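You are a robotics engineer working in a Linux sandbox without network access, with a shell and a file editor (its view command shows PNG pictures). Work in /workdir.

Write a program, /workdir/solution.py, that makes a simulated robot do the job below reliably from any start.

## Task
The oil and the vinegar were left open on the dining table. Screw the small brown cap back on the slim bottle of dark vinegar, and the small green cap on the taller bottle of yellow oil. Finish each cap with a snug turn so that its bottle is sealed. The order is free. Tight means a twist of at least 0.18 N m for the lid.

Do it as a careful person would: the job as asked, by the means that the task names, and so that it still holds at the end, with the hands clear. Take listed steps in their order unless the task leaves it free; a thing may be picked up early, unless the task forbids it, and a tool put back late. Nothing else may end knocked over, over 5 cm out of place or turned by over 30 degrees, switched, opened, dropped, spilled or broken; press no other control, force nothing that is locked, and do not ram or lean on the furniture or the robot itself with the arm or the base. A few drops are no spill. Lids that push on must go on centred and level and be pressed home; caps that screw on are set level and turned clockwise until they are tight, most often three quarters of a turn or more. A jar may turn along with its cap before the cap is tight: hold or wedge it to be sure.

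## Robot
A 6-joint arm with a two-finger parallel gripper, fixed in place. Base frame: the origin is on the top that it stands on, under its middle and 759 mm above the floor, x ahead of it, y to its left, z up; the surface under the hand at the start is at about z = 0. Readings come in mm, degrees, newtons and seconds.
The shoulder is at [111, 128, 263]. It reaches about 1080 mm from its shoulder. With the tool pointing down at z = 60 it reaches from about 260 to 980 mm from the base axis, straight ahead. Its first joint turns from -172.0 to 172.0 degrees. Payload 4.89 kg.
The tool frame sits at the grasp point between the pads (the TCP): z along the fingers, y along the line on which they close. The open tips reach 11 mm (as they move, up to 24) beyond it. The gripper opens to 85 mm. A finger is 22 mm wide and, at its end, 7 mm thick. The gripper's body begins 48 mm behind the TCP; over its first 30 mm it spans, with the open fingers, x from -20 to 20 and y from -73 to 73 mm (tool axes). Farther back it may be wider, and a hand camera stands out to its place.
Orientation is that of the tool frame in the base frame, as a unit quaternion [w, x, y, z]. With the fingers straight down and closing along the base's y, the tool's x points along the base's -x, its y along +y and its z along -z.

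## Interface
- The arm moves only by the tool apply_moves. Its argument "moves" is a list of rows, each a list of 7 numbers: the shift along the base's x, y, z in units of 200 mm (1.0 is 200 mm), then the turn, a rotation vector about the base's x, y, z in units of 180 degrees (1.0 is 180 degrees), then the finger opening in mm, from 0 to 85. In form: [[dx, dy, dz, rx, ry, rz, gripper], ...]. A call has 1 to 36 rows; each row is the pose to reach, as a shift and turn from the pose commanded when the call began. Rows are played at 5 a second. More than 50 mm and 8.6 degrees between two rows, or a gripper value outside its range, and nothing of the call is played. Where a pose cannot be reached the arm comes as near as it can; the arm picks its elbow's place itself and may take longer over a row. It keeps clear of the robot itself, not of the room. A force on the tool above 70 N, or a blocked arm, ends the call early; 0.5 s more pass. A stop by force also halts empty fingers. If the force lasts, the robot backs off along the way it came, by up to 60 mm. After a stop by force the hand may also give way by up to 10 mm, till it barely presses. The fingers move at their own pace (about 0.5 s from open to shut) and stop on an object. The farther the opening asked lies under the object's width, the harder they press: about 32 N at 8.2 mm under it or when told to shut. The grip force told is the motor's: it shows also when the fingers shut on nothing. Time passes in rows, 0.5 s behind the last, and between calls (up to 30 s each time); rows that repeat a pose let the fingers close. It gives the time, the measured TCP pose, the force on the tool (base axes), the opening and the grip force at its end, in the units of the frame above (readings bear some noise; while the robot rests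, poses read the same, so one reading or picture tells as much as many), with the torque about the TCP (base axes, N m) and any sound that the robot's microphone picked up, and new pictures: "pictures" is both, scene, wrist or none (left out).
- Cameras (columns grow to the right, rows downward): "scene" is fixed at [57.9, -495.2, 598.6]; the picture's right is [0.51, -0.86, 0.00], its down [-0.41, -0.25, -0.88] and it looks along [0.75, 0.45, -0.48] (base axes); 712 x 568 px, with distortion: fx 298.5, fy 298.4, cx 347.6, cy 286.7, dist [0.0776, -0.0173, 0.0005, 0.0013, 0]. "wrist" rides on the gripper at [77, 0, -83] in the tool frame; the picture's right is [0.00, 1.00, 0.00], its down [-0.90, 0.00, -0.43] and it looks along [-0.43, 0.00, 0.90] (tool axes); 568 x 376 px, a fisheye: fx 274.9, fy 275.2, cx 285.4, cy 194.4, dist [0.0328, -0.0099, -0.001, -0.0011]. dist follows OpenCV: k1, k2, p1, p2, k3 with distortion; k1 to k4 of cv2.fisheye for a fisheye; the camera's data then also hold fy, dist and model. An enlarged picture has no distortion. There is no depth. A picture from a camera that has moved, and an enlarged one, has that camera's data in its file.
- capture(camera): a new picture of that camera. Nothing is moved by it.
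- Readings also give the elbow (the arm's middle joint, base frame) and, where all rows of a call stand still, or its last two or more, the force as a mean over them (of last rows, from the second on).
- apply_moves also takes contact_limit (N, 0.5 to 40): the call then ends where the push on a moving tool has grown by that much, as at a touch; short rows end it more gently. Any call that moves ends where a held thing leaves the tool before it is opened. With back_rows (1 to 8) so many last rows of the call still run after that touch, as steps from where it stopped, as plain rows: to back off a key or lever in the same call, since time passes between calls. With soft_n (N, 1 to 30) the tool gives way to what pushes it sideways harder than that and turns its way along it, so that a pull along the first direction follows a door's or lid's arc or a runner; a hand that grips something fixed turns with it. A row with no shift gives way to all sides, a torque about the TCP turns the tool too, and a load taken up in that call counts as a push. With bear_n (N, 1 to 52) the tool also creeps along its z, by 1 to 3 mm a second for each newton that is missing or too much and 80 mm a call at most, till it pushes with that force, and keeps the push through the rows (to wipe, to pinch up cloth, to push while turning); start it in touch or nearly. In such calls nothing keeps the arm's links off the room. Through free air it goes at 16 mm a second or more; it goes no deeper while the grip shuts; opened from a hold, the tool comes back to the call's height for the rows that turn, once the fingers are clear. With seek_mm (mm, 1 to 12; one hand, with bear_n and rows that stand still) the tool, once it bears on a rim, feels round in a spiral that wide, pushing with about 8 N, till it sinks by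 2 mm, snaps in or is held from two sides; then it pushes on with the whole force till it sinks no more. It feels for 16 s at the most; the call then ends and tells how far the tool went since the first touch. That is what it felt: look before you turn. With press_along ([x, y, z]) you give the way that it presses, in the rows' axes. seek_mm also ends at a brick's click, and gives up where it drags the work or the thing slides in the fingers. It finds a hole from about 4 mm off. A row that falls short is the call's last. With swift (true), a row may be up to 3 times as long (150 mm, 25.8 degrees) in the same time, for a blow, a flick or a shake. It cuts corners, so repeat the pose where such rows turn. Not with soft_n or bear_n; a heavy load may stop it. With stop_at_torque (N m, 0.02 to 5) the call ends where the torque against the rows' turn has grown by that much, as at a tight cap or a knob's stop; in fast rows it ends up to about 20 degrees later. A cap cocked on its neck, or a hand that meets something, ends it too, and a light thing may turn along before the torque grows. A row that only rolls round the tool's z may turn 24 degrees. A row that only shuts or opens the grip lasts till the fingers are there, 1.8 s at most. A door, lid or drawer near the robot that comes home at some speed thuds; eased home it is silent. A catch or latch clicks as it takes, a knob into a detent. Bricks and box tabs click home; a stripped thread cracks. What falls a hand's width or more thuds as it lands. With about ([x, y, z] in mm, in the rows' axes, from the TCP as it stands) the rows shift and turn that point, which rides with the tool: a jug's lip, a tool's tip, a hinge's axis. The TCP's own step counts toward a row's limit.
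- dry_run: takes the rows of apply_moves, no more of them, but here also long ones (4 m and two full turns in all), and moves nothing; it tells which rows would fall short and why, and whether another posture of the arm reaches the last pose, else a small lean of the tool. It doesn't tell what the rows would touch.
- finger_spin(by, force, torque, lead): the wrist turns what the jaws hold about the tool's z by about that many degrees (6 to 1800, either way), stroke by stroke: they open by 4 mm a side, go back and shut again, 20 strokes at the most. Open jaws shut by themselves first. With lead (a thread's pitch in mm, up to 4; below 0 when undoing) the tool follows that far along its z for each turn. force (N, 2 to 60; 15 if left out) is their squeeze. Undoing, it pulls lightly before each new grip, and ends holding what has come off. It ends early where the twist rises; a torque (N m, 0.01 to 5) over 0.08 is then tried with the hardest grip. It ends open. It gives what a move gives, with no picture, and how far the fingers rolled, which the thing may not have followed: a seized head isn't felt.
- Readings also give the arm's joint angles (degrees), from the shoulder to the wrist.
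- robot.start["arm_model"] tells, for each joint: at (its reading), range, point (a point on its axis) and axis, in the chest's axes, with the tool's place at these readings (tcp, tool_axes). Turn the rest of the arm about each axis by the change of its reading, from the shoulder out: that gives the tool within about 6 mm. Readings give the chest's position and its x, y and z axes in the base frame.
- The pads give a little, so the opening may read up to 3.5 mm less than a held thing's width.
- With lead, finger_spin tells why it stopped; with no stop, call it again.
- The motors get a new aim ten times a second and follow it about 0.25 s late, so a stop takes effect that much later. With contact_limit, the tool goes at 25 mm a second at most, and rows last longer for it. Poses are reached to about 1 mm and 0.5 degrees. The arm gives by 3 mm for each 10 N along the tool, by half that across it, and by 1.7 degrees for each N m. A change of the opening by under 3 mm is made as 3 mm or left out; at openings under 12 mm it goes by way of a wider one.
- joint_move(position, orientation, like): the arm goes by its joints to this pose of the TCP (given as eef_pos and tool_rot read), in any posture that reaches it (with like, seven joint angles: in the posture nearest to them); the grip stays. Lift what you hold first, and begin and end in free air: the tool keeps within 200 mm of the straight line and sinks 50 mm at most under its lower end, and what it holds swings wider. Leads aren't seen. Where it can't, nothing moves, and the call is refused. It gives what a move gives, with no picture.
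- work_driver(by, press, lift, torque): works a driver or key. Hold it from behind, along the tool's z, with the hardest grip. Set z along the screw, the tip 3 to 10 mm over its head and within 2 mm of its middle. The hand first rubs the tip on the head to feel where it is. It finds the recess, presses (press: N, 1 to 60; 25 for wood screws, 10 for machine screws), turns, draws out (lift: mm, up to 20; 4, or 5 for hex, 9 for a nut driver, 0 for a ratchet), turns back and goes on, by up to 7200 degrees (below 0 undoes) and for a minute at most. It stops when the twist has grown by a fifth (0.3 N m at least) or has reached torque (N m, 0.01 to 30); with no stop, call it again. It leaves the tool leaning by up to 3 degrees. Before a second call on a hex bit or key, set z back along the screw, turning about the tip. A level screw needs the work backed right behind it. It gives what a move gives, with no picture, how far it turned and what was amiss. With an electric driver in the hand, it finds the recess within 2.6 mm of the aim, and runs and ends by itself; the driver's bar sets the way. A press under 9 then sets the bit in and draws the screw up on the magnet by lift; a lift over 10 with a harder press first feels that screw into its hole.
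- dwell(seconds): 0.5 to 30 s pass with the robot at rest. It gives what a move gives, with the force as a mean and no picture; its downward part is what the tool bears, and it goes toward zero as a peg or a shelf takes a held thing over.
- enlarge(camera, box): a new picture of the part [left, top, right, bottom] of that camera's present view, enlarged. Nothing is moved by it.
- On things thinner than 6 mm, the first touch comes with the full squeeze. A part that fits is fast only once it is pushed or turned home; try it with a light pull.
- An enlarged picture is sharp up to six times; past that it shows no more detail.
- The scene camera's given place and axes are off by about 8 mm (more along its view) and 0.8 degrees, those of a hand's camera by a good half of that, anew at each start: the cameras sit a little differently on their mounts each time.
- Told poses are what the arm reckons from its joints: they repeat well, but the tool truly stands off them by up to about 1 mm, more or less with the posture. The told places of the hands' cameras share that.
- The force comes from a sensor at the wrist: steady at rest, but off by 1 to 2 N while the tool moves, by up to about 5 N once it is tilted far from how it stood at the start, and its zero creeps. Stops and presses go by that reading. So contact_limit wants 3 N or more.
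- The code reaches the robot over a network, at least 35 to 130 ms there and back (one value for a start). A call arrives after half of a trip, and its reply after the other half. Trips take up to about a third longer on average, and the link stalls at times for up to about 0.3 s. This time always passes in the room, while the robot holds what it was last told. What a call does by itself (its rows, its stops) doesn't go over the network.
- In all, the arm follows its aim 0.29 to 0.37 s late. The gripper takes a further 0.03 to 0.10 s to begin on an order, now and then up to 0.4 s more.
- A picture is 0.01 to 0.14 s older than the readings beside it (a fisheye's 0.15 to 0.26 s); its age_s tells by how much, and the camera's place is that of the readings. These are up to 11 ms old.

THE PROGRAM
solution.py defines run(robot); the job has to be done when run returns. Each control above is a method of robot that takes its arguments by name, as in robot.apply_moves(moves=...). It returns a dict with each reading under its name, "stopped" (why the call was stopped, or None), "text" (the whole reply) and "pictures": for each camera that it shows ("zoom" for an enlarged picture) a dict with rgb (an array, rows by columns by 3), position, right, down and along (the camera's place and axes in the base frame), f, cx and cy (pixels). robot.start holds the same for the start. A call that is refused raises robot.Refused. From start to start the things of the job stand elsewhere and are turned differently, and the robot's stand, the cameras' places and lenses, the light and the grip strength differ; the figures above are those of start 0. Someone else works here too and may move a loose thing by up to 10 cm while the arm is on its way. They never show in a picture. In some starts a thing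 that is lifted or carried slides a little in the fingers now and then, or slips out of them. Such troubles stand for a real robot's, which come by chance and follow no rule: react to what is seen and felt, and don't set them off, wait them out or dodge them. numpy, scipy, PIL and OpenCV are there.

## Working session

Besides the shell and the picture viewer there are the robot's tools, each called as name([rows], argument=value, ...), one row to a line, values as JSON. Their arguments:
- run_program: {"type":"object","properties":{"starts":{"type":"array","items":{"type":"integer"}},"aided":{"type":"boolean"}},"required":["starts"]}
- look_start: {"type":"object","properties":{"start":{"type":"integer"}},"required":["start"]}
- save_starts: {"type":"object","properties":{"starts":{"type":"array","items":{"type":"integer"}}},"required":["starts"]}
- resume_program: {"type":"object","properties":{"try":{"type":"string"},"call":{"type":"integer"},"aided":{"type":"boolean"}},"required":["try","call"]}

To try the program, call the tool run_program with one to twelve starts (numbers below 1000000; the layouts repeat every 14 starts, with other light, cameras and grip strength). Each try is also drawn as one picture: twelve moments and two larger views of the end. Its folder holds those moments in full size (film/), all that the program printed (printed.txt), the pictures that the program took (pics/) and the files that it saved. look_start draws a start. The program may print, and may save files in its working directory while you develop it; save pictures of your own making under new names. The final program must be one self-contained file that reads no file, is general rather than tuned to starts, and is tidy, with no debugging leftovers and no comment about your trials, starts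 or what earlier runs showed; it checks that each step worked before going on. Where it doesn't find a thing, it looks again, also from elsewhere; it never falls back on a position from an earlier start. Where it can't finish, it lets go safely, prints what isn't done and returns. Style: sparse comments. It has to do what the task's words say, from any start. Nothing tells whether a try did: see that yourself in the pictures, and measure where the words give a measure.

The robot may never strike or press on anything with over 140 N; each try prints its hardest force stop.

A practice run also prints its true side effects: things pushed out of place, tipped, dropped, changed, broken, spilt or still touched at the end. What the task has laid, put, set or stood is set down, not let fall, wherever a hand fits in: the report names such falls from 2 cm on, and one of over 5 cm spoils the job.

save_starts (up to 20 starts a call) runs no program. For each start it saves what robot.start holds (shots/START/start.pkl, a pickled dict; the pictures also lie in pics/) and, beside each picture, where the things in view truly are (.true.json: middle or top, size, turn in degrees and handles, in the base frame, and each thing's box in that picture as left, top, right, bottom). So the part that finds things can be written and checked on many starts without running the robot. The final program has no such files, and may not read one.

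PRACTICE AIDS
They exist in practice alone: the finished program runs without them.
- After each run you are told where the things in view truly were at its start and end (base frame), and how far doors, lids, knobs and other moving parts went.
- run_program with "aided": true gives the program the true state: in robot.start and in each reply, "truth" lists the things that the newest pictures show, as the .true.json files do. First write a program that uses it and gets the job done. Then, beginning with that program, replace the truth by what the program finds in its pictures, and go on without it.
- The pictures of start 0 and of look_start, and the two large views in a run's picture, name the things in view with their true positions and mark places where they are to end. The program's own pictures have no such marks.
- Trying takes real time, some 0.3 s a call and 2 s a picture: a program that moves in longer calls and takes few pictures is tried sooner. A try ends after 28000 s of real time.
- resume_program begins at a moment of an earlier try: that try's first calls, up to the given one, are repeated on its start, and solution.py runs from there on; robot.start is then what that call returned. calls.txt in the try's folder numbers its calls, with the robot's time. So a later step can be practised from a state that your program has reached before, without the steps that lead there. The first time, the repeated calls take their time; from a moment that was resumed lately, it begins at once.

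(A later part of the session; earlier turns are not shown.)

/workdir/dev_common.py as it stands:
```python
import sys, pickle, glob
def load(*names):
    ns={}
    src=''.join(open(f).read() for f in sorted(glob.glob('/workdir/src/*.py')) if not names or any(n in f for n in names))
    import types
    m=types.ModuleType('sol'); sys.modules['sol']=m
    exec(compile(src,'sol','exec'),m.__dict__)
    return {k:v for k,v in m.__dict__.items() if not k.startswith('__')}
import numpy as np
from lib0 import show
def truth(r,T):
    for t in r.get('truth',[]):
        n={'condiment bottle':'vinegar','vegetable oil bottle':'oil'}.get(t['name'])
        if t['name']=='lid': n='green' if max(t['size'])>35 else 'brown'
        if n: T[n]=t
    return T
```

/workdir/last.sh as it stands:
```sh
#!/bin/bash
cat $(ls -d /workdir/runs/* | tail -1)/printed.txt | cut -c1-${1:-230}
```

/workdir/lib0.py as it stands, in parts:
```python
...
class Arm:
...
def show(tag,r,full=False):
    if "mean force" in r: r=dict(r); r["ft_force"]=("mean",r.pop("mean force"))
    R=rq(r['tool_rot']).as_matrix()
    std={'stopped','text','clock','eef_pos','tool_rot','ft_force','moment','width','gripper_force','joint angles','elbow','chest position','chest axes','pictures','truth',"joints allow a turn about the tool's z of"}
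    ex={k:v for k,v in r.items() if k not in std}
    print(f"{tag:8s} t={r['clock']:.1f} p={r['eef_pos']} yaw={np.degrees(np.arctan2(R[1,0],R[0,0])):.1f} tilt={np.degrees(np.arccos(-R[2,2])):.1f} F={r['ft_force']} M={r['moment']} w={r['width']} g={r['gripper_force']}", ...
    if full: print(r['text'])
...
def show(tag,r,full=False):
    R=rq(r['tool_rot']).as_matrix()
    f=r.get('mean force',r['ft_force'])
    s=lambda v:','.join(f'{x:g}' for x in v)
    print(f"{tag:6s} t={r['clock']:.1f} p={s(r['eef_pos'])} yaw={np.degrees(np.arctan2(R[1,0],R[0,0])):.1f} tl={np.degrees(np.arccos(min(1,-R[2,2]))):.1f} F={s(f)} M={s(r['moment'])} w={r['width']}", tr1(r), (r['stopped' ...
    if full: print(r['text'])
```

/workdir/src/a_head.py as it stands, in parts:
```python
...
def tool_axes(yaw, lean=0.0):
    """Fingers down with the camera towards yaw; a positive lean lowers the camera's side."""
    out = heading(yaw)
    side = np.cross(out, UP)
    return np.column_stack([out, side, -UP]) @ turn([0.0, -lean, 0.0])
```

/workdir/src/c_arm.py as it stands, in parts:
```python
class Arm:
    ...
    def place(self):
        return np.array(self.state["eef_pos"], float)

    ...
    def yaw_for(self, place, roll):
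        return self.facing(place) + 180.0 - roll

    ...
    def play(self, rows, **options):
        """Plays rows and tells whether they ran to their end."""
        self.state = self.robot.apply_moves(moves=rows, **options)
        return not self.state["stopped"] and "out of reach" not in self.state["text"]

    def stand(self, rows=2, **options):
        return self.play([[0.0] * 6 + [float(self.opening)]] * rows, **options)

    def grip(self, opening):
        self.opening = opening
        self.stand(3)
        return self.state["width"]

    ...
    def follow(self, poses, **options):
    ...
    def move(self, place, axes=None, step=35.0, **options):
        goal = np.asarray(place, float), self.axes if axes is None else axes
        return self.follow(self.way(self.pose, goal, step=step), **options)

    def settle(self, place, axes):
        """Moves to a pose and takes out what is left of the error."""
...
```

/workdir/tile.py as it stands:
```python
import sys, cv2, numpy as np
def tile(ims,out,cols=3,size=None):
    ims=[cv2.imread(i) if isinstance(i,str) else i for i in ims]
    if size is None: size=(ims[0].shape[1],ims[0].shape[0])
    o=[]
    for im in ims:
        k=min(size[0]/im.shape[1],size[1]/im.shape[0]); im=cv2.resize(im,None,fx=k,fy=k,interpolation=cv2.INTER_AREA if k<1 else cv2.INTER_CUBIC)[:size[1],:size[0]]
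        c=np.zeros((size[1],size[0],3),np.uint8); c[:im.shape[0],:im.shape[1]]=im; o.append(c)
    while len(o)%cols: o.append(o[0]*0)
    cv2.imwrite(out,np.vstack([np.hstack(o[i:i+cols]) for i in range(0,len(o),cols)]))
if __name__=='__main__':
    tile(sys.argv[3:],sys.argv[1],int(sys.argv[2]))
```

```bash
cd /workdir && cat src/d_calib.py src/e_find.py; cat exp_collect.py dev_data.py
```

```text
def plane(centre, half, step, z):
    """A square grid of points, with x along its columns."""
    ticks = np.arange(-half, half + step / 2, step)
    x, y = np.meshgrid(centre[0] + ticks, centre[1] + ticks)
    return np.dstack([x, y, np.full_like(x, z)])


def vertex(before, middle, after):
    return 0.5 * (before - after) / min(before - 2 * middle + after, -1e-9)


def peak(score):
    """Column, row and height of the highest point, to a fraction of a cell."""
    inner = score[1:-1, 1:-1]
    row, column = np.add(np.unravel_index(np.argmax(inner), inner.shape), 1)
    shift = np.clip([vertex(*score[row, column - 1:column + 2]), vertex(*score[row - 1:row + 2, column])], -1, 1)
    return np.array([column, row]) + shift, score[row, column]


def cloth_matches(first, second, step=2.0, size=15, reach=10):
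    """Pixels of two views that show the same spots of the tablecloth's print."""
    middle = (first.place + second.place) / 2
    grid = plane(middle, 1.1 * min(first.place[2], second.place[2]) + 100, step, 0.0)
    images = [cv2.GaussianBlur(np.log(v.sample(v.rgb.min(-1), grid) + 40), (0, 0), 1.0) for v in (first, second)]
    good = first.sees(grid) & second.sees(grid)
    good = ndimage.minimum_filter(good, 2 * (size + reach) + 3, mode="constant")
    for view in (first, second):
        good &= cv2.blur(view.sample(view.cloth().astype(np.float32), grid), (2 * size, 2 * size)) > 0.6
    corners = cv2.goodFeaturesToTrack(images[0], 60, 0.03, size, mask=good.astype(np.uint8), blockSize=size)
    pairs = []
    for x, y in [] if corners is None else corners[:, 0].astype(int):
        wide = size + reach
        score = cv2.matchTemplate(images[1][y - wide:y + wide + 1, x - wide:x + wide + 1],
                                  images[0][y - size:y + size + 1, x - size:x + size + 1], cv2.TM_CCOEFF_NORMED)
        found, height = peak(score)
        if height > 0.88:
            pairs.append([first.project(grid[y, x]), second.project(grid[y, x] + at((found - reach) * step, 0))])
    return np.array(pairs).reshape(-1, 2, 2)


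def calibrate(mount, matches):
    """Sets the hand camera's offset on its mount so that all views agree about the tablecloth."""
    def misfit(values):
        mount[:] = values
        gaps = [(a.ground(pixels[:, 0]) - b.ground(pixels[:, 1]))[:, :2].ravel() for a, b, pixels in matches]
        return np.concatenate([*gaps, values[:3] / 5.0, values[3:] / 0.5])

    mount[:] = least_squares(misfit, mount.copy(), loss="cauchy", f_scale=0.7, diff_step=None).x


def band(value, low, high, soft):
    """One between low and high, fading to zero within soft outside."""
    return np.clip(np.minimum(value - low, high - value) / soft + 1, 0, 1).astype(np.float32)


@dataclass(frozen=True)
class Colour:
    """Ranges of hue, saturation and value, with the tablecloth as white."""
    hue: tuple
    saturation: tuple
    value: tuple

    def match(self, view, white=None):
        white = view.white() if white is None else white
        hue, saturation, value = cv2.split(cv2.cvtColor(view.rgb / white, cv2.COLOR_RGB2HSV))
        middle, half = np.mean(self.hue), np.ptp(self.hue) / 2
        return (band(wrap(hue - middle), -half, half, 6) * band(saturation, *self.saturation, 0.08)
                * band(value, *self.value, 0.1))


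@dataclass(frozen=True)
class Cap:
    name: str
    colour: Colour
    radius: float
    height: float = 18.0

    @property
    def patch(self):
        """Height and radius of the patch of colour that is seen from above."""
        return 12.0, self.radius


@dataclass(frozen=True)
class Bottle:
    name: str
    colour: Colour
    patch: tuple
    cap: Cap
    top: float
    rim: tuple
    collar: float
    outline: tuple


GREEN = Cap("green cap", Colour((105, 150), (0.2, 0.75), (0.15, 0.8)), 18.5)
BROWN = Cap("brown cap", Colour((8, 29), (0.2, 0.66), (0.15, 0.72)), 16.0)
VINEGAR = Bottle("vinegar bottle", Colour((-180, 180), (0, 1), (0, 0.28)), patch=(125.0, 28.0), cap=BROWN,
                 top=233.0, rim=(10.0, 12.7), collar=14.5, outline=((0, 33), (150, 33), (200, 17), (238, 17)))
OIL = Bottle("oil bottle", Colour((37, 58), (0.4, 1), (0.25, 0.75)), patch=(155.0, 40.0), cap=GREEN,
             top=273.0, rim=(13.6, 15.1), collar=16.8, outline=((0, 50), (205, 50), (250, 20), (278, 20)))


def disc(inner, outer, step):
    reach = int(outer / step) + 1
    radius = step * np.hypot(*np.mgrid[-reach:reach + 1, -reach:reach + 1])
    kernel = band(radius, inner + step / 2 if inner else -step, outer - step / 2, step)
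    return kernel / kernel.sum()


def spot(thing, views, centre, half, step=4.0):
    """Likely places of a thing on the table, the best first, by its patch of colour."""
    z, radius = thing.patch
    grid, floor = plane(centre, half, step, z), plane(centre, half, step, 0.0)
    core, around = disc(0, 0.8 * radius, step), disc(1.4 * radius, 2.0 * radius, step)
    score = weight = cloth = seen = 0.0
    for view in views:
        match = view.sample(thing.colour.match(view), grid)
        visible = cv2.filter2D(view.sees(grid).astype(np.float32), -1, core) > 0.95
        score = score + visible * (cv2.filter2D(match, -1, core) - 1.5 * cv2.filter2D(match, -1, around))
        weight = weight + visible
        visible = view.sees(floor)
        cloth = cloth + visible * view.sample(view.cloth().astype(np.float32), floor)
        seen = seen + visible
    near = disc(0, 70, step)
    on_table = cv2.filter2D(cloth, -1, near) / (cv2.filter2D(seen.astype(np.float32), -1, near) + 0.05)
    score = score / (weight + 0.4) * band(on_table, 0.4, 9, 0.15)
    tops = (score == ndimage.maximum_filter(score, int(60 / step))) & (score > 0.15)
    order = np.argsort(-score[tops])
    return list(zip(grid[tops][order, :2], score[tops][order]))


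def slopes(image, step, blur, level):
    """The gradient of an image, with all clear edges about equally strong."""
    smooth = cv2.GaussianBlur(image, (0, 0), blur / step)
    dy, dx = np.gradient(smooth, step)
    scale = np.hypot(dx, dy) + level
    return dx / scale, dy / scale


def arc(radius, step, middle=0.0, half=180.0):
    """Kernel of a thin arc around a bearing, and the directions out of its centre."""
    reach = int(radius / step) + 3
    y, x = step * np.mgrid[-reach:reach + 1, -reach:reach + 1]
    distance = np.hypot(x, y) + 1e-6
    kernel = band(distance, radius, radius, 1.5 * step) * (np.abs(wrap(np.degrees(np.arctan2(y, x)) - middle)) <= half)
    return kernel / kernel.sum(), x / distance, y / distance


def edge_score(gradient, radius, step, middle=0.0, half=180.0):
    """How well an arc at each place follows an edge that rises outwards."""
    kernel, x, y = arc(radius, step, middle, half)
    return cv2.filter2D(gradient[0], -1, kernel * x) + cv2.filter2D(gradient[1], -1, kernel * y)


def find_mouth(bottle, view, white, guess, step=0.2):
    """The axis of an open neck in an enlarged view, by its dark rim and its coloured collar."""
    grid = plane(guess, 45, step, bottle.top)
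    near = bearing(view.place - at(guess, 0))
    gradient = slopes(np.log(view.sample(view.rgb.max(-1), grid) + 20), step, 0.25, 0.4)
    inner = -edge_score(gradient, bottle.rim[0], step)
    outer = edge_score(gradient, bottle.rim[1], step, near + 180, 80)
    tint = view.sample(bottle.cap.colour.match(view, white), grid - 17 * UP)
    collar = cv2.filter2D(tint, -1, arc(bottle.collar, step, near, 75)[0])
    score = inner + outer + 0.5 * collar
    found, height = peak(score * view.sees(grid))
    column, row = np.round(found).astype(int)
    return grid[0, 0, :2] + found * step, (height, inner[row, column], outer[row, column], collar[row, column]), score

import sys; sys.path.insert(0,'/workdir')
from dev_common import *
globals().update(load())
def run(robot):
    a=Arm(robot); data=[]; T={}
    def note(r):
        for t in r.get('truth',[]):
            n={'condiment bottle':'vinegar','vegetable oil bottle':'oil'}.get(t['name'])
            if t['name']=='lid': n='green' if t['size'][0]>35 else 'brown'
            if n:
                if n in T and T[n]!=t['centre']: print('MOVED',n,T[n],t['centre'],r['clock'] if 'clock' in r else '',a.place)
                T[n]=t['centre']
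    def shot(tag,zoom=None,size=70):
        a.stand(1); r=robot.capture(camera='wrist'); note(r)
        d=dict(tag=tag,pic=r['pictures']['wrist'],place=a.place,axes=a.axes,opening=a.opening)
        v=View(d['pic']); v.hide_hand(a.place,a.axes,a.opening)
        if zoom is not None:
            c=v.project(zoom); h=v.focal[0]*size/2/np.linalg.norm(zoom-v.place)
            d['zoom']=robot.enlarge(camera='wrist',box=[int(x) for x in (max(c[0]-h,0),max(c[1]-h,0),c[0]+h,min(c[1]+h,375))])['pictures']['zoom']
        d['truth']=dict(T); data.append(d); return v
    note(robot.start)
    vs=[View(robot.start['pictures'][c]) for c in ('scene','wrist')]; vs[1].hide_hand(a.place,a.axes,85)
    az=table_direction(vs,a)
    for k in range(3):
        p=a.around(az,560,470); a.move(p,tool_axes(a.yaw_for(p,0)),swing=True); vs.append(shot('survey'))
        new=table_direction(vs,a); print('az',az,new)
        done=abs(new-az)<=12; az=new
        if done: break
    for da,r,z,roll in ((-8,680,440,-100),(0,780,430,0),(8,680,440,100)):
        p=a.around(az+da,r,z); a.move(p,tool_axes(a.yaw_for(p,roll)),swing=True); shot('survey'); print(a.place-p, a.state['joint angles'])
    for n,top in (('vinegar',233),('oil',273)):
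        for da,off,h in ((0,60,140),(-50,75,140),(50,75,140)):
            b=at(T[n],top); yaw=a.yaw_for(b,0)+da
            if a.polar(b)[1]>800: off+=50
            eye=b+off*heading(yaw)+[0,0,h+(273-top)*0.5]; R=tool_axes(yaw)
            p=eye-R@[77,0,-83]
            if not a.move(p,R,swing=True): print('stopped',a.state['stopped'])
            shot(n,b-[0,0,8])
    for n in ('brown','green'):
        if n not in T:
            p=a.around(az-15,700,330); a.move(p,tool_axes(a.yaw_for(p,0)),swing=True); shot('extra')
        if n not in T: print('no',n); continue
        for roll in (0,90):
            p=at(T[n],320); a.move(p,tool_axes(a.yaw_for(p,roll)),swing=True); shot(n,at(T[n],9),90)
    pickle.dump(data,open('data.pkl','wb'))
    print(T)
from dev_common import *
globals().update(load())
import itertools
def dataset(f):
    D=pickle.load(open(f,'rb')); mount=np.zeros(6)
    for d in D:
        v=View(d['pic'],mount); v.hide_hand(d['place'],d['axes'],d['opening']); d['v']=v
        if 'zoom' in d: d['z']=View(d['zoom'],mount)
    return D,mount
def calib(D,mount,tags=('survey',)):
    vs=[d['v'] for d in D if d['tag'] in tags]
    m=[(a,b,cloth_matches(a,b)) for a,b in itertools.combinations(vs,2)]
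    m=[x for x in m if len(x[2])]
    calibrate(mount,m)
    e=np.concatenate([np.linalg.norm(a.ground(p[:,0])-b.ground(p[:,1]),axis=1) for a,b,p in m])
    return len(e),np.median(e).round(2)
```

```bash
cd /workdir && ls runs runs/012_start0 runs/012_start0/* && cat runs/012_start0/printed.txt && cat runs/012_start0/calls.txt | cut -c1-200
```

```text
runs/012_start0/calls.txt
runs/012_start0/film.png
runs/012_start0/printed.txt
runs/012_start0/solution.py

runs:
002_start0
003_start0
004_start0
005_start0
006_start0
007_start0
009_start14
009_start15
009_start16
009_start17
009_start18
009_start19
009_start20
010_start19
011_start19
012_start0

runs/012_start0:
calls.txt
film
film.png
pics
printed.txt
solution.py

runs/012_start0/film:
00_0s.png
01_6s.png
02_11s.png
03_36s.png
04_42s.png
05_60s.png
06_67s.png
07_84s.png
08_90s.png
09_114s.png
10_130s.png
11_132s.png

runs/012_start0/pics:
000_scene.json
000_scene.png
000_wrist.json
000_wrist.png
009_wrist.json
009_wrist.png
grip   t=8.4 p=387.8,-342.5,27.1 yaw=117.2 tl=11.9 F=-0.33,1.11,1.46 M=-0.1,-0.01,0 w=36.4  
every row is in reach
(0, 0)
touch  t=17.4 p=660.2,-638.8,300.3 yaw=124.2 tl=12.2 F=0.3,0.3,1.9 M=-0.03,0.06,-0.03 w=36.4 vege [662.0, -642.0, 137.0] y160.0 t0 | lid [663.0, -642.0, 282.0] y142.0 t0 stopped in row 4: the force on the tool changed by as much as was aske
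bear   t=19.3 p=660.2,-638.7,300.3 yaw=124.3 tl=12.3 F=0.06,0.72,6.78 M=-0.01,0.12,-0.03 w=36.4 vege [662.0, -642.0, 137.0] y160.0 t0 | lid [663.0, -642.0, 282.0] y142.0 t0 
seek   t=36.2 p=658.6,-634,300.7 yaw=124.3 tl=12.1 F=-0.78,0.51,8.92 M=0,-0.05,0.04 w=36.4 vege [661.0, -640.0, 137.0] y159.0 t1 | lid [661.0, -637.0, 282.0] y142.0 t0 
chest axes: [[1.0, 0.0, 0.0002], [0.0, 1.0, -0.0002], [-0.0002, 0.0002, 1.0]]
lift   t=38.1 p=659.1,-633.5,321 yaw=124.2 tl=11.9 F=-0.7,0.9,0.6 M=-0.09,-0.08,-0.01 w=36.4 vege [662.0, -642.0, 137.0] y159.0 t0 | lid [662.0, -637.0, 303.0] y142.0 t0 
(1.5, 0)
touch  t=41.6 p=661.5,-639.1,300.4 yaw=124.7 tl=12.0 F=0.2,0,1.7 M=0.01,0.06,0.01 w=36.4 vege [662.0, -642.0, 137.0] y159.0 t0 | lid [664.0, -643.0, 282.0] y143.0 t0 stopped in row 4: the force on the tool changed by as much as was aske
bear   t=43.6 p=661.5,-639,300.3 yaw=124.8 tl=12.2 F=0.02,0.13,7.02 M=0.1,0.06,0 w=36.4 vege [662.0, -642.0, 137.0] y159.0 t0 | lid [664.0, -643.0, 282.0] y143.0 t0 
seek   t=60.5 p=660,-634.9,300.5 yaw=124.8 tl=12.4 F=-0.77,0.53,9.06 M=-0.13,-0.01,0.03 w=36.4 vege [661.0, -640.0, 137.0] y159.0 t1 | lid [663.0, -639.0, 282.0] y143.0 t1 
chest axes: [[1.0, 0.0, 0.0002], [0.0, 1.0, -0.0002], [-0.0002, 0.0002, 1.0]]
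lift   t=62.4 p=660.4,-633.9,320.7 yaw=124.7 tl=12.1 F=-1.1,0.3,0.8 M=-0.01,-0.13,0.01 w=36.4 vege [662.0, -642.0, 137.0] y159.0 t0 | lid [663.0, -637.0, 302.0] y143.0 t1 
(0, -2.5)
touch  t=65.0 p=660,-640.6,300.1 yaw=124.3 tl=12.1 F=-0.7,0.6,2.5 M=-0.05,-0.09,0 w=36.4 vege [662.0, -642.0, 137.0] y159.0 t0 | lid [663.0, -644.0, 282.0] y142.0 t1 stopped in row 4: the force on the tool changed by as much as was aske
bear   t=66.9 p=660.2,-640.6,300.1 yaw=124.2 tl=12.2 F=-0.91,0.87,6.8 M=-0.02,-0.1,-0.01 w=36.4 vege [662.0, -642.0, 137.0] y159.0 t0 | lid [663.0, -644.0, 282.0] y142.0 t1 
seek   t=83.8 p=658.4,-635.6,300.9 yaw=124.3 tl=12.4 F=-0.48,0.58,9.12 M=-0.06,-0.03,0.01 w=36.4 vege [661.0, -640.0, 137.0] y159.0 t1 | lid [661.0, -639.0, 282.0] y142.0 t1 
chest axes: [[1.0, 0.0, 0.0002], [0.0, 1.0, -0.0002], [-0.0002, 0.0002, 1.0]]
lift   t=85.7 p=658.4,-635.5,320.4 yaw=124.3 tl=12.1 F=-0.1,0.4,0.1 M=-0.04,-0.01,-0.01 w=36.4 vege [662.0, -642.0, 137.0] y159.0 t0 | lid [661.0, -639.0, 302.0] y142.0 t1 
(-3.5, 0)
touch  t=88.3 p=657,-638.9,300.5 yaw=124.8 tl=12.2 F=-0.5,0.9,2 M=-0.08,-0.04,-0.01 w=36.4 vege [662.0, -642.0, 137.0] y159.0 t0 | lid [660.0, -642.0, 282.0] y143.0 t1 stopped in row 5: the force on the tool changed by as much as was aske
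bear   t=90.2 p=657,-638.9,300.4 yaw=124.8 tl=12.4 F=-1.32,1.17,6.84 M=-0.07,-0.14,0 w=36.4 vege [662.0, -642.0, 137.0] y159.0 t0 | lid [660.0, -643.0, 282.0] y143.0 t0 
seek   t=107.1 p=655.8,-634.8,300.8 yaw=124.6 tl=12.8 F=-0.06,0.36,9.19 M=-0.19,-0.14,0.01 w=36.4 vege [661.0, -641.0, 137.0] y159.0 t1 | lid [659.0, -638.0, 283.0] y143.0 t0 
chest axes: [[1.0, 0.0, 0.0002], [0.0, 1.0, -0.0002], [-0.0002, 0.0002, 1.0]]
lift   t=109.0 p=655.2,-633.7,321 yaw=124.5 tl=12.1 F=-0.5,0.7,0.9 M=-0.05,-0.05,-0.01 w=36.4 vege [662.0, -642.0, 137.0] y159.0 t0 | lid [658.0, -637.0, 303.0] y143.0 t1 
(0, 4.5)
touch  t=111.6 p=660.7,-634.2,300.4 yaw=124.6 tl=12.1 F=-0.3,0.4,2.3 M=0.02,0.01,-0.01 w=36.4 vege [662.0, -642.0, 137.0] y159.0 t0 | lid [663.0, -638.0, 282.0] y143.0 t0 stopped in row 5: the force on the tool changed by as much as was aske
bear   t=113.5 p=660.7,-634.2,300.3 yaw=124.6 tl=12.4 F=-0.34,0.44,6.61 M=-0.05,-0.04,-0.02 w=36.4 vege [662.0, -642.0, 137.0] y159.0 t0 | lid [663.0, -638.0, 282.0] y143.0 t0 
seek   t=130.4 p=659,-629.5,300.9 yaw=124.6 tl=12.7 F=-0.35,0.24,9.19 M=-0.24,-0.17,0 w=36.4 vege [661.0, -640.0, 137.0] y159.0 t1 | lid [662.0, -633.0, 283.0] y143.0 t1 
chest axes: [[1.0, 0.0, 0.0002], [0.0, 1.0, -0.0002], [-0.0002, 0.0002, 1.0]]
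lift   t=132.3 p=658.5,-628.7,321.5 yaw=124.5 tl=12.0 F=-0.8,0.3,0.1 M=-0.03,-0.09,0 w=36.4 vege [662.0, -642.0, 137.0] y159.0 t0 | lid [661.0, -632.0, 303.0] y143.0 t0 
1 3.1 s apply_moves
2 5.8 s apply_moves
3 6.9 s apply_moves
4 8.4 s apply_moves
5 11.3 s apply_moves
6 14.7 s apply_moves
7 14.7 s capture
8 14.8 s dry_run
9 15.9 s apply_moves
10 17.4 s apply_moves
11 19.3 s apply_moves
12 36.2 s apply_moves
13 38.1 s apply_moves
14 39.2 s apply_moves
15 40.3 s apply_moves
16 41.6 s apply_moves
17 43.6 s apply_moves
18 60.5 s apply_moves
19 62.4 s apply_moves
20 63.5 s apply_moves
21 65.0 s apply_moves
22 66.9 s apply_moves
23 83.8 s apply_moves
24 85.7 s apply_moves
25 86.8 s apply_moves
26 88.3 s apply_moves
27 90.2 s apply_moves
28 107.1 s apply_moves
29 109.0 s apply_moves
30 110.1 s apply_moves
31 111.6 s apply_moves
32 113.5 s apply_moves
33 130.4 s apply_moves
34 132.3 s apply_moves
```

```bash
cd /workdir && python3 - <<'E'
import json,glob,numpy as np
for s in range(14):
    T={}
    for f in glob.glob(f'shots/{s}/pics/*.true.json')+glob.glob(f'shots/{s+14}/pics/*.true.json'):
        d=json.load(open(f))
        d=d if isinstance(d,list) else d.get('things',d)
        for t in d:
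            n={'condiment bottle':'vinegar','vegetable oil bottle':'oil'}.get(t['name'])
            if t['name']=='lid': n='green' if max(t['size'])>35 else 'brown'
            if n: T[n]=t
    print(s,{k:(v['centre'][:2],round(float(np.hypot(v['centre'][0]-60,v['centre'][1])))) for k,v in sorted(T.items())})
E
```

```text
0 {'oil': ([662.0, -642.0], 880), 'vinegar': ([520.0, -518.0], 693)}
1 {'green': ([70.0, 620.0], 620), 'oil': ([-19.0, 764.0], 768), 'vinegar': ([337.0, 744.0], 794)}
2 {'oil': ([854.0, -62.0], 796), 'vinegar': ([640.0, -96.0], 588)}
3 {'oil': ([890.0, -150.0], 843), 'vinegar': ([550.0, -334.0], 593)}
4 {'oil': ([821.0, -450.0], 884), 'vinegar': ([587.0, -205.0], 565)}
5 {'oil': ([268.0, -861.0], 886), 'vinegar': ([309.0, -551.0], 605)}
6 {'oil': ([76.0, 878.0], 878), 'vinegar': ([236.0, 790.0], 809)}
7 {'oil': ([251.0, -490.0], 526), 'vinegar': ([159.0, -757.0], 763)}
8 {'oil': ([929.0, -53.0], 871), 'vinegar': ([701.0, -189.0], 668)}
9 {'oil': ([191.0, 673.0], 686), 'vinegar': ([163.0, 859.0], 865)}
10 {'oil': ([924.0, -145.0], 876), 'vinegar': ([807.0, -161.0], 764)}
11 {'oil': ([60.0, 780.0], 780), 'vinegar': ([109.0, 885.0], 886)}
12 {'green': ([220.0, 570.0], 592), 'oil': ([47.0, 867.0], 867), 'vinegar': ([169.0, 780.0], 788)}
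13 {'oil': ([683.0, -600.0], 865), 'vinegar': ([242.0, -624.0], 650)}
```

```bash
cd /workdir && cat > solution.py <<'E'
import sys; sys.path.insert(0,'/workdir')
from dev_common import *
globals().update(load())
def run(robot):
    robot.start.setdefault('arm_model',{'point':[[60.2,0.3,-100]]})
    a=Arm(robot) if 'chest position' in robot.start else None
    a.opening=0
    R=a.axes; p0=np.array([660.2,-638.8,300.3])
    print(a.place)
    for y in (0,0.6,-0.6,1.2,-1.2):
        s=''
        for x in (0,-0.6,-1.2,-1.8,-2.4):
            p=p0+[x,y,3]; a.settle(p,R); m0=np.array(a.state['moment']); f0=a.force
            a.move(p-7*UP,step=2,contact_limit=3)
            d=a.place-p0; m=np.array(a.state['moment'])-m0; f=a.force-f0
            s+=f'({d[0]:.1f},{d[1]:.1f},{d[2]:.1f} f{f[2]:.1f} m{m[0]:.2f},{m[1]:.2f}) '
            a.move(at(a.place,p[2]))
        print(s)
    show('end',a.state)
E
```

```text
(no output)
```

resume_program(try="012_start0", call=9, aided=true)

```text
start 0: the program ran to its end; ended at 118 s after 82 calls; force stops 0; side effects: cooking oil bottle/cap is still touched; picture: runs/013_start0/film.png
truly, at the start (base frame, mm): condiment bottle middle [520.0, -518.0, 117.0], turned -106.0 degrees; vegetable oil bottle middle [662.0, -642.0, 137.0], turned 160.0 degrees
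truly, at the end (base frame, mm): condiment bottle middle [520.0, -518.0, 117.0], turned -106.0 degrees; vegetable oil bottle middle [662.0, -642.0, 137.0], turned 160.0 degrees; lid middle [661.0, -643.0, 285.0], turned 142.0 degrees; lid middle [467.0, -636.0, 9.0], turned 135.0 degrees; monday evening lid middle [843.0, -353.0, 19.0], turned to -0.0 degrees (shut 0.0, open 85.0); tuesday evening lid middle [821.0, -331.0, 19.0], turned to -0.0 degrees (shut 0.0, open 85.0)
truly, parts that move: sunday evening lid turns from 0 (shut) to 85 (open) degrees: -0 at the start, -0 to -0 on the way, -0 at the end; saturday evening lid turns from 0 (shut) to 85 (open) degrees: -0 at the start, -0 to -0 on the way, -0 at the end; friday evening lid turns from 0 (shut) to 85 (open) degrees: -0 at the start, -0 to -0 on the way, -0 at the end; sunday morning lid turns from 0 (shut) to 85 (open) degrees: -0 at the start, -0 to -0 on the way, -0 at the end; monday evening lid turns from 0 (shut) to 85 (open) degrees: -0 at the start, -0 to -0 on the way, -0 at the end; tuesday evening lid turns from 0 (shut) to 85 (open) degrees: -0 at the start, -0 to -0 on the way, -0 at the end
[ 660.2 -638.2  306.4]
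(-0.1,-0.6,0.1 f0.9 m0.08,0.01) (-0.4,0.2,-4.4 f-0.3 m-0.04,0.01) (-1.0,0.9,-3.4 f-0.4 m0.03,-0.10) (-1.7,0.1,-3.0 f0.5 m0.06,0.00) (-2.8,-0.1,0.1 f1.1 m-0.06,-0.02) 
(-0.3,0.3,-3.6 f0.3 m0.07,0.00) (-0.1,0.9,-3.4 f0.8 m0.03,0.03) (-1.1,0.9,-3.3 f1.2 m0.01,0.01) (-1.9,0.5,-3.6 f0.4 m0.04,-0.10) (-2.5,-0.1,-3.8 f1.1 m0.08,0.01) 
(0.4,-1.0,0.1 f0.6 m0.00,-0.15) (-0.9,-0.6,-0.1 f0.9 m0.04,-0.08) (-1.2,-1.1,0.2 f1.3 m0.00,0.06) (-1.6,-1.0,-4.2 f0.7 m-0.03,0.08) (-2.1,-0.1,0.1 f1.1 m-0.02,0.08) 
(0.4,1.5,0.2 f0.9 m-0.09,-0.13) (0.1,0.9,-4.7 f1.0 m-0.07,0.08) (-1.5,1.4,0.1 f0.9 m-0.08,0.00) (-1.8,1.1,0.0 f1.2 m-0.01,-0.07) (-2.5,0.9,0.1 f1.6 m0.07,0.09) 
(0.0,-1.1,0.0 f0.5 m0.07,0.04) (-0.8,-1.7,0.2 f1.0 m-0.09,-0.08) (-1.1,-0.9,0.0 f0.6 m0.05,0.05) (-1.8,-1.6,-0.1 f0.6 m-0.06,0.01) (-2.2,-0.5,0.0 f0.7 m0.11,-0.15) 
end    t=118.5 p=658,-639.5,303.3 yaw=124.2 tl=12.2 F=-0.7,0.3,1.2 M=0,-0.06,0 w=36.4 vege [662.0, -642.0, 137.0] y160.0 t0 | lid [661.0, -643.0, 285.0] y142.0 t0
```

```bash
cd /workdir
cat > solution.py <<'E'
import sys; sys.path.insert(0,'/workdir')
from dev_common import *
globals().update(load())
def run(robot):
    a=Arm(robot); a.opening=58
    def go(p,R): assert a.follow(a.way(a.pose,(np.array(p,float),R),swing=True)),a.state['text']
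    cap=np.array([389,-346,9.]); b=np.array([661.5,-641.8,273.]); L=12; G=18.5*UP
    R=tool_axes(a.yaw_for(cap,0),L)
    go(cap+G+320*UP,R); a.move(cap+G+30*UP,R); a.settle(cap+G,R); a.grip(0); show('grip',a.state)
    a.move(a.place+320*UP)
    R=tool_axes(a.yaw_for(b,-50),L)
    go(b+G+30*UP,R); robot.capture(camera='wrist')
    for off in ((0,0),(-1,0),(0,1),(1,0),(0,-1),(-1,1),(1,1),(1,-1),(-1,-1)):
        p=b+G+at(off,12); a.settle(p,R)
        a.move(p-17*UP,step=3,contact_limit=3); show('touch',a.state)
        if a.place[2]<p[2]-6: break
        a.move(at(a.place,p[2]))
    down=dict(press_along=[0,0,-1],soft_n=1)
    a.stand(4,bear_n=10,**down); show('bear',a.state)
    a.stand(4,bear_n=25,**down); show('bear',a.state)
    def twist(deg,step,**kw):
        n=int(np.ceil(abs(deg)/step))
        rows=[[0,0,0,0,0,-deg*k/n/180,0] for k in range(1,n+1)]
        ok=a.play(rows+rows[-1:]*2,bear_n=25,**down,**kw); show('twist',a.state); return ok
    for stroke in range(4):
        for k in range(4):
            ok=twist(25,6,stop_at_torque=0.1)
            if not ok: break
        if not ok:
            for k in range(8):
                twist(4,2)
                if a.state['moment'][2]>0.3: break
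        a.stand(4,bear_n=2,**down); show('unload',a.state)
        a.grip(48); show('open',a.state)
        if not ok: break
        p=a.place
        a.settle(p,R); show('back',a.state); a.grip(0); show('grip',a.state)
        a.stand(4,bear_n=25,**down); show('bear',a.state)
    a.move(a.place+40*UP)
    show('end',a.state)
E
```

```text
(no output)
```

run_program(starts=[0], aided=true)

```text
start 0: the program ran to its end; ended at 88 s after 45 calls; force stops 0; side effects: none; picture: runs/014_start0/film.png
truly, at the start (base frame, mm): condiment bottle middle [520.0, -518.0, 117.0], turned -106.0 degrees; vegetable oil bottle middle [662.0, -642.0, 137.0], turned 160.0 degrees
truly, at the end (base frame, mm): condiment bottle middle [520.0, -518.0, 117.0], turned -106.0 degrees; vegetable oil bottle middle [661.0, -642.0, 137.0], turned 151.0 degrees; lid middle [661.0, -642.0, 268.0], turned -87.0 degrees; lid middle [467.0, -636.0, 9.0], turned 135.0 degrees
truly, parts that move: sunday evening lid turns from 0 (shut) to 85 (open) degrees: -0 at the start, -0 to -0 on the way, -0 at the end; saturday evening lid turns from 0 (shut) to 85 (open) degrees: -0 at the start, -0 to -0 on the way, -0 at the end; friday evening lid turns from 0 (shut) to 85 (open) degrees: -0 at the start, -0 to -0 on the way, -0 at the end; sunday morning lid turns from 0 (shut) to 85 (open) degrees: -0 at the start, -0 to -0 on the way, -0 at the end; thursday evening lid turns from 0 (shut) to 85 (open) degrees: -0 at the start, -0 to -0 on the way, -0 at the end; monday evening lid turns from 0 (shut) to 85 (open) degrees: -0 at the start, -0 to -0 on the way, -0 at the end; tuesday evening lid turns from 0 (shut) to 85 (open) degrees: -0 at the start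, -0 to -0 on the way, -0 at the end; wednesday evening lid turns from 0 (shut) to 85 (open) degrees: -0 at the start, -0 to -0 on the way, -0 at the end
0] y-5.0 t0 
twist  t=67.4 p=661.3,-642.4,284.2 yaw=149.2 tl=12.2 F=-1.44,-0.58,24.83 M=0.04,0.03,0 w=36.4 vege [662.0, -642.0, 137.0] y160.0 t0 | lid [662.0, -642.0, 268.0] y-29.0 t0 
twist  t=70.0 p=661.4,-642.3,284 yaw=124.3 tl=12.5 F=-1.49,-0.56,25.36 M=0.13,0.1,0.07 w=36.4 vege [662.0, -642.0, 137.0] y160.0 t0 | lid [662.0, -642.0, 268.0] y-54.0 t0 
twist  t=71.1 p=661.6,-642.3,283.9 yaw=118.1 tl=12.5 F=-0.5,-0.5,3.7 M=-0.03,-0.05,-0.02 w=36.4 vege [662.0, -642.0, 137.0] y163.0 t0 | lid [662.0, -642.0, 268.0] y-60.0 t0 stopped in row 3: the torque grew by the amount asked; the commanded p
twist  t=72.6 p=661.6,-642.3,283.9 yaw=114.9 tl=12.7 F=-1.4,1.72,22.5 M=0.08,0.03,0.22 w=36.4 vege [662.0, -642.0, 137.0] y162.0 t0 | lid [662.0, -642.0, 268.0] y-63.0 t0 
twist  t=74.1 p=661.6,-642.6,283.9 yaw=111.3 tl=12.7 F=0.87,-0.31,25.6 M=-0.09,0.09,0.25 w=36.4 vege [662.0, -642.0, 137.0] y162.0 t0 | lid [662.0, -642.0, 268.0] y-67.0 t0 
twist  t=75.7 p=661.2,-642.7,283.8 yaw=107.8 tl=12.8 F=0.12,-0.92,25 M=0.03,-0.08,0.24 w=36.4 vege [661.0, -643.0, 137.0] y161.0 t0 | lid [661.0, -643.0, 268.0] y-70.0 t0 
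twist  t=77.2 p=661.2,-642.8,283.8 yaw=104.3 tl=12.7 F=-1.31,0.77,25.3 M=-0.02,-0.11,0.04 w=36.1 vege [661.0, -643.0, 137.0] y160.0 t0 | lid [661.0, -643.0, 268.0] y-74.0 t0 
twist  t=78.7 p=661.1,-642.6,283.6 yaw=101.0 tl=12.8 F=-0.68,-1.01,24.36 M=0.07,-0.05,0.2 w=36.1 vege [661.0, -643.0, 137.0] y159.0 t0 | lid [661.0, -643.0, 268.0] y-77.0 t0 
twist  t=80.2 p=661.2,-642.4,283.5 yaw=97.6 tl=12.9 F=0.88,0.14,25.69 M=0.13,0.03,0.2 w=36.1 vege [661.0, -642.0, 137.0] y158.0 t0 | lid [661.0, -642.0, 267.0] y-80.0 t0 
twist  t=81.7 p=660.5,-642.8,283.4 yaw=94.2 tl=13.0 F=-2.26,-0.44,24.45 M=0.04,0.03,0.03 w=36.1 vege [661.0, -643.0, 137.0] y154.0 t0 | lid [661.0, -643.0, 268.0] y-83.0 t0 
twist  t=83.2 p=660.7,-642.3,283.4 yaw=90.7 tl=12.8 F=-2.44,2.26,24.96 M=0,-0.17,0.06 w=36.1 vege [661.0, -642.0, 137.0] y151.0 t0 | lid [661.0, -642.0, 268.0] y-87.0 t0 
unload t=84.7 p=660.2,-642.1,283.6 yaw=90.6 tl=12.8 F=0.27,0.06,8.57 M=-0.1,-0.15,0.01 w=36.4 vege [661.0, -642.0, 137.0] y151.0 t0 | lid [660.0, -642.0, 268.0] y-87.0 t0 
open   t=86.2 p=660,-642.2,282.4 yaw=90.6 tl=12.8 F=-0.29,0.18,1.42 M=0.08,-0.05,0.01 w=47.9 vege [661.0, -642.0, 137.0] y151.0 t0 | lid [661.0, -642.0, 268.0] y-87.0 t0 
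end    t=87.5 p=659.3,-642.8,323.1 yaw=90.6 tl=12.8 F=-0.9,1.1,0.3 M=-0.12,-0.12,-0.01 w=47.9 vege [661.0, -642.0, 137.0] y151.0 t0 | lid [661.0, -642.0, 268.0] y-87.0 t0
```

```bash
cd /workdir && ./last.sh | cut -c1-230
```

```text
grip   t=8.4 p=389.1,-346.3,27.9 yaw=117.2 tl=12.1 F=-0.66,1.08,1.76 M=-0.08,-0.08,0.02 w=36.4  
touch  t=17.8 p=661.6,-642,289.8 yaw=174.2 tl=12.0 F=-0.8,0.5,2.3 M=0.01,0.02,-0.01 w=36.4 vege [662.0, -642.0, 137.0] y160.0 t0 | lid [662.0, -642.0, 271.0] y-168.0 t0 stopped in row 7: the force on the tool changed by as much as
bear   t=19.3 p=660.9,-642.4,289.5 yaw=174.2 tl=12.0 F=-0.79,-0.18,7.92 M=0.18,0.07,0.01 w=36.4 vege [662.0, -642.0, 137.0] y160.0 t0 | lid [662.0, -642.0, 271.0] y-168.0 t0 
bear   t=20.8 p=660.9,-642.8,289.5 yaw=174.2 tl=12.0 F=-1.66,0.27,20.95 M=0.26,0.07,0.03 w=36.4 vege [661.0, -643.0, 137.0] y160.0 t0 | lid [662.0, -643.0, 271.0] y-168.0 t0 
twist  t=23.3 p=660.7,-642.3,289.2 yaw=149.5 tl=12.6 F=-0.54,0.14,24.82 M=0.38,0,-0.02 w=36.4 vege [661.0, -643.0, 137.0] y160.0 t0 | lid [661.0, -642.0, 270.0] y167.0 t0 
twist  t=26.2 p=660.9,-641.8,288.8 yaw=124.7 tl=14.0 F=-0.93,0,24.22 M=0.31,-0.01,0 w=36.4 vege [661.0, -643.0, 137.0] y160.0 t0 | lid [661.0, -643.0, 270.0] y142.0 t0 
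twist  t=29.0 p=661,-641.2,288.6 yaw=99.5 tl=15.2 F=-0.77,0.12,24.94 M=0.05,0.01,-0.02 w=36.4 vege [661.0, -643.0, 137.0] y160.0 t0 | lid [661.0, -643.0, 270.0] y117.0 t0 
twist  t=31.9 p=661.8,-641.1,288.2 yaw=75.0 tl=15.2 F=-0.78,0.62,24.77 M=0.04,-0.02,-0.02 w=36.4 vege [662.0, -643.0, 137.0] y160.0 t0 | lid [662.0, -643.0, 269.0] y93.0 t0 
unload t=33.5 p=661.8,-641.2,288.3 yaw=75.0 tl=15.0 F=-0.02,0.14,8.15 M=-0.29,-0.4,0.04 w=36.4 vege [662.0, -643.0, 137.0] y160.0 t0 | lid [662.0, -643.0, 269.0] y93.0 t0 
open   t=35.0 p=660.6,-641.1,286.7 yaw=75.2 tl=14.6 F=-0.35,0.26,0.99 M=0.03,-0.04,0.01 w=48.4 vege [661.0, -643.0, 137.0] y160.0 t0 | lid [661.0, -643.0, 269.0] y93.0 t0 
back   t=39.8 p=660.4,-641.6,286.5 yaw=174.4 tl=11.7 F=-0.7,-0.6,0.9 M=0.09,-0.06,0.02 w=48.4 vege [661.0, -643.0, 137.0] y160.0 t0 | lid [661.0, -643.0, 269.0] y93.0 t0 
grip   t=41.3 p=660.8,-641.8,286.8 yaw=174.5 tl=11.8 F=-0.11,-0.82,0.74 M=0.03,0.02,0.01 w=36.1 vege [662.0, -642.0, 137.0] y160.0 t0 | lid [662.0, -642.0, 270.0] y93.0 t0 
bear   t=42.8 p=660.6,-642.7,286.6 yaw=174.3 tl=11.9 F=-1.46,-0.47,17.44 M=0.11,0.14,-0.05 w=36.1 vege [662.0, -642.0, 137.0] y160.0 t0 | lid [662.0, -642.0, 269.0] y93.0 t0 
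twist  t=45.3 p=660.6,-642.2,286.5 yaw=149.5 tl=12.1 F=-0.9,0.4,25.31 M=-0.1,0.15,-0.09 w=36.1 vege [662.0, -642.0, 137.0] y160.0 t0 | lid [662.0, -642.0, 269.0] y69.0 t0 
twist  t=48.6 p=660.9,-641.7,286 yaw=124.6 tl=12.3 F=-0.03,1.21,24.39 M=-0.07,-0.06,0.04 w=36.1 vege [662.0, -642.0, 137.0] y160.0 t0 | lid [662.0, -642.0, 269.0] y44.0 t0 
twist  t=50.7 p=661.5,-641.4,285.8 yaw=99.6 tl=12.2 F=-1.58,2.01,24.34 M=-0.17,0,0.03 w=36.1 vege [662.0, -642.0, 137.0] y160.0 t0 | lid [662.0, -642.0, 269.0] y19.0 t0 
twist  t=53.6 p=662,-641.5,285.5 yaw=74.7 tl=12.2 F=0.7,0.44,25.09 M=-0.03,-0.06,0.03 w=36.1 vege [662.0, -642.0, 137.0] y160.0 t0 | lid [662.0, -642.0, 268.0] y-5.0 t0 
unload t=55.1 p=661.9,-641.8,285.6 yaw=74.7 tl=11.9 F=-0.08,-0.55,8.81 M=-0.24,-0.07,-0.02 w=36.1 vege [662.0, -642.0, 137.0] y160.0 t0 | lid [662.0, -643.0, 268.0] y-5.0 t0 
open   t=56.7 p=661.5,-641.5,284.6 yaw=74.7 tl=11.9 F=-0.51,-0.28,1.13 M=0.05,-0.08,0 w=47.9 vege [662.0, -642.0, 137.0] y160.0 t0 | lid [662.0, -642.0, 268.0] y-5.0 t0 
back   t=61.5 p=661.2,-641.7,284.4 yaw=174.1 tl=12.1 F=-1.1,0.2,0.7 M=-0.02,-0.12,0 w=47.9 vege [662.0, -642.0, 137.0] y160.0 t0 | lid [662.0, -642.0, 268.0] y-5.0 t0 
grip   t=63.0 p=661.5,-641.9,284.7 yaw=174.1 tl=12.0 F=-0.97,-0.93,1.05 M=-0.01,-0.11,0.02 w=36.4 vege [662.0, -642.0, 137.0] y160.0 t0 | lid [662.0, -642.0, 268.0] y-5.0 t0 
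bear   t=64.5 p=661.3,-642.5,284.5 yaw=174.1 tl=12.2 F=-1.17,-0.88,17.55 M=0.15,0.04,-0.02 w=36.4 vege [662.0, -642.0, 137.0] y160.0 t0 | lid [662.0, -642.0, 268.0] y-5.0 t0 
twist  t=67.4 p=661.3,-642.4,284.2 yaw=149.2 tl=12.2 F=-1.44,-0.58,24.83 M=0.04,0.03,0 w=36.4 vege [662.0, -642.0, 137.0] y160.0 t0 | lid [662.0, -642.0, 268.0] y-29.0 t0 
twist  t=70.0 p=661.4,-642.3,284 yaw=124.3 tl=12.5 F=-1.49,-0.56,25.36 M=0.13,0.1,0.07 w=36.4 vege [662.0, -642.0, 137.0] y160.0 t0 | lid [662.0, -642.0, 268.0] y-54.0 t0 
twist  t=71.1 p=661.6,-642.3,283.9 yaw=118.1 tl=12.5 F=-0.5,-0.5,3.7 M=-0.03,-0.05,-0.02 w=36.4 vege [662.0, -642.0, 137.0] y163.0 t0 | lid [662.0, -642.0, 268.0] y-60.0 t0 stopped in row 3: the torque grew by the amount asked; th
twist  t=72.6 p=661.6,-642.3,283.9 yaw=114.9 tl=12.7 F=-1.4,1.72,22.5 M=0.08,0.03,0.22 w=36.4 vege [662.0, -642.0, 137.0] y162.0 t0 | lid [662.0, -642.0, 268.0] y-63.0 t0 
twist  t=74.1 p=661.6,-642.6,283.9 yaw=111.3 tl=12.7 F=0.87,-0.31,25.6 M=-0.09,0.09,0.25 w=36.4 vege [662.0, -642.0, 137.0] y162.0 t0 | lid [662.0, -642.0, 268.0] y-67.0 t0 
twist  t=75.7 p=661.2,-642.7,283.8 yaw=107.8 tl=12.8 F=0.12,-0.92,25 M=0.03,-0.08,0.24 w=36.4 vege [661.0, -643.0, 137.0] y161.0 t0 | lid [661.0, -643.0, 268.0] y-70.0 t0 
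twist  t=77.2 p=661.2,-642.8,283.8 yaw=104.3 tl=12.7 F=-1.31,0.77,25.3 M=-0.02,-0.11,0.04 w=36.1 vege [661.0, -643.0, 137.0] y160.0 t0 | lid [661.0, -643.0, 268.0] y-74.0 t0 
twist  t=78.7 p=661.1,-642.6,283.6 yaw=101.0 tl=12.8 F=-0.68,-1.01,24.36 M=0.07,-0.05,0.2 w=36.1 vege [661.0, -643.0, 137.0] y159.0 t0 | lid [661.0, -643.0, 268.0] y-77.0 t0 
twist  t=80.2 p=661.2,-642.4,283.5 yaw=97.6 tl=12.9 F=0.88,0.14,25.69 M=0.13,0.03,0.2 w=36.1 vege [661.0, -642.0, 137.0] y158.0 t0 | lid [661.0, -642.0, 267.0] y-80.0 t0 
twist  t=81.7 p=660.5,-642.8,283.4 yaw=94.2 tl=13.0 F=-2.26,-0.44,24.45 M=0.04,0.03,0.03 w=36.1 vege [661.0, -643.0, 137.0] y154.0 t0 | lid [661.0, -643.0, 268.0] y-83.0 t0 
twist  t=83.2 p=660.7,-642.3,283.4 yaw=90.7 tl=12.8 F=-2.44,2.26,24.96 M=0,-0.17,0.06 w=36.1 vege [661.0, -642.0, 137.0] y151.0 t0 | lid [661.0, -642.0, 268.0] y-87.0 t0 
unload t=84.7 p=660.2,-642.1,283.6 yaw=90.6 tl=12.8 F=0.27,0.06,8.57 M=-0.1,-0.15,0.01 w=36.4 vege [661.0, -642.0, 137.0] y151.0 t0 | lid [660.0, -642.0, 268.0] y-87.0 t0 
open   t=86.2 p=660,-642.2,282.4 yaw=90.6 tl=12.8 F=-0.29,0.18,1.42 M=0.08,-0.05,0.01 w=47.9 vege [661.0, -642.0, 137.0] y151.0 t0 | lid [661.0, -642.0, 268.0] y-87.0 t0 
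end    t=87.5 p=659.3,-642.8,323.1 yaw=90.6 tl=12.8 F=-0.9,1.1,0.3 M=-0.12,-0.12,-0.01 w=47.9 vege [661.0, -642.0, 137.0] y151.0 t0 | lid [661.0, -642.0, 268.0] y-87.0 t0 
```

```bash
cd /workdir
python3 - <<'E'
import json,glob,numpy as np
for s in range(14):
    T={}
    for k in range(s,70,14):
      for f in glob.glob(f'shots/{k}/pics/*.true.json'):
        d=json.load(open(f))
        d=d if isinstance(d,list) else d.get('things',d)
        for t in d:
            if 'centre' in t and 'size' in t: T[t['name']+str(t['centre'][:2] if t['name']=='lid' else '')]=t
    print(s,'; '.join(f"{t['name'][:22]} {int(t['centre'][0])},{int(t['centre'][1])} {int(t['size'][0])}x{int(t['size'][1])} top{int(t['centre'][2]+t['size'][2]/2)}" for t in T.values() if 'ing lid' not in t['name']))
E
```

```text
0 condiment bottle 520,-518 66x66 top233; vegetable oil bottle 662,-642 80x80 top273
1 condiment bottle 337,744 66x66 top233; vegetable oil bottle -19,764 80x80 top273; lid 70,620 37x37 top18
2 condiment bottle 640,-96 66x66 top233; vegetable oil bottle 854,-62 80x80 top273; persimmon 389,78 66x63 top56
3 condiment bottle 550,-334 66x66 top233; vegetable oil bottle 890,-150 80x80 top273; persimmon 389,-57 66x63 top55; pomegranate 350,10 84x80 top84
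4 condiment bottle 587,-205 66x66 top233; vegetable oil bottle 821,-450 80x80 top273
5 condiment bottle 309,-551 66x66 top233; vegetable oil bottle 268,-861 80x80 top273
6 condiment bottle 236,790 66x66 top233; vegetable oil bottle 76,878 80x80 top273; persimmon -78,389 66x63 top56; feijoa -10,428 49x32 top37; pomegranate -10,350 84x80 top84
7 condiment bottle 159,-757 66x66 top233; vegetable oil bottle 251,-490 80x80 top273; pomegranate 460,-400 84x80 top84; persimmon 528,-439 66x63 top56; feijoa 528,-361 49x32 top37
8 condiment bottle 701,-189 66x66 top233; vegetable oil bottle 929,-53 80x80 top273; persimmon 339,-7 66x63 top55; pomegranate 300,60 84x80 top84; feijoa 261,128 49x32 top37; fruit platter 300,60 300x285 top24
9 condiment bottle 163,859 66x66 top233; vegetable oil bottle 191,673 80x80 top273; persimmon -78,389 66x63 top56
10 condiment bottle 807,-161 66x66 top233; vegetable oil bottle 924,-145 80x80 top273; pomegranate 350,10 84x80 top84; persimmon 389,78 66x63 top56; feijoa 428,10 49x32 top37
11 condiment bottle 109,885 66x66 top233; vegetable oil bottle 60,780 80x80 top273; persimmon -78,389 66x63 top56
12 condiment bottle 169,780 66x66 top233; vegetable oil bottle 47,867 80x80 top273; persimmon -78,389 66x63 top56; pomegranate -10,350 84x80 top84; lid 220,570 37x37 top18; feijoa -10,428 49x32 top37
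13 condiment bottle 242,-624 66x66 top233; vegetable oil bottle 683,-600 80x80 top273
```

```bash
cd /workdir && python3 tile.py v/a.png 2 runs/014_start0/pics/*wrist.png runs/014_start0/film/06*.png runs/014_start0/film/10*.png; ls runs/014_start0/pics
```

```text
000_scene.json
000_scene.png
000_wrist.json
000_wrist.png
009_wrist.json
009_wrist.png
```

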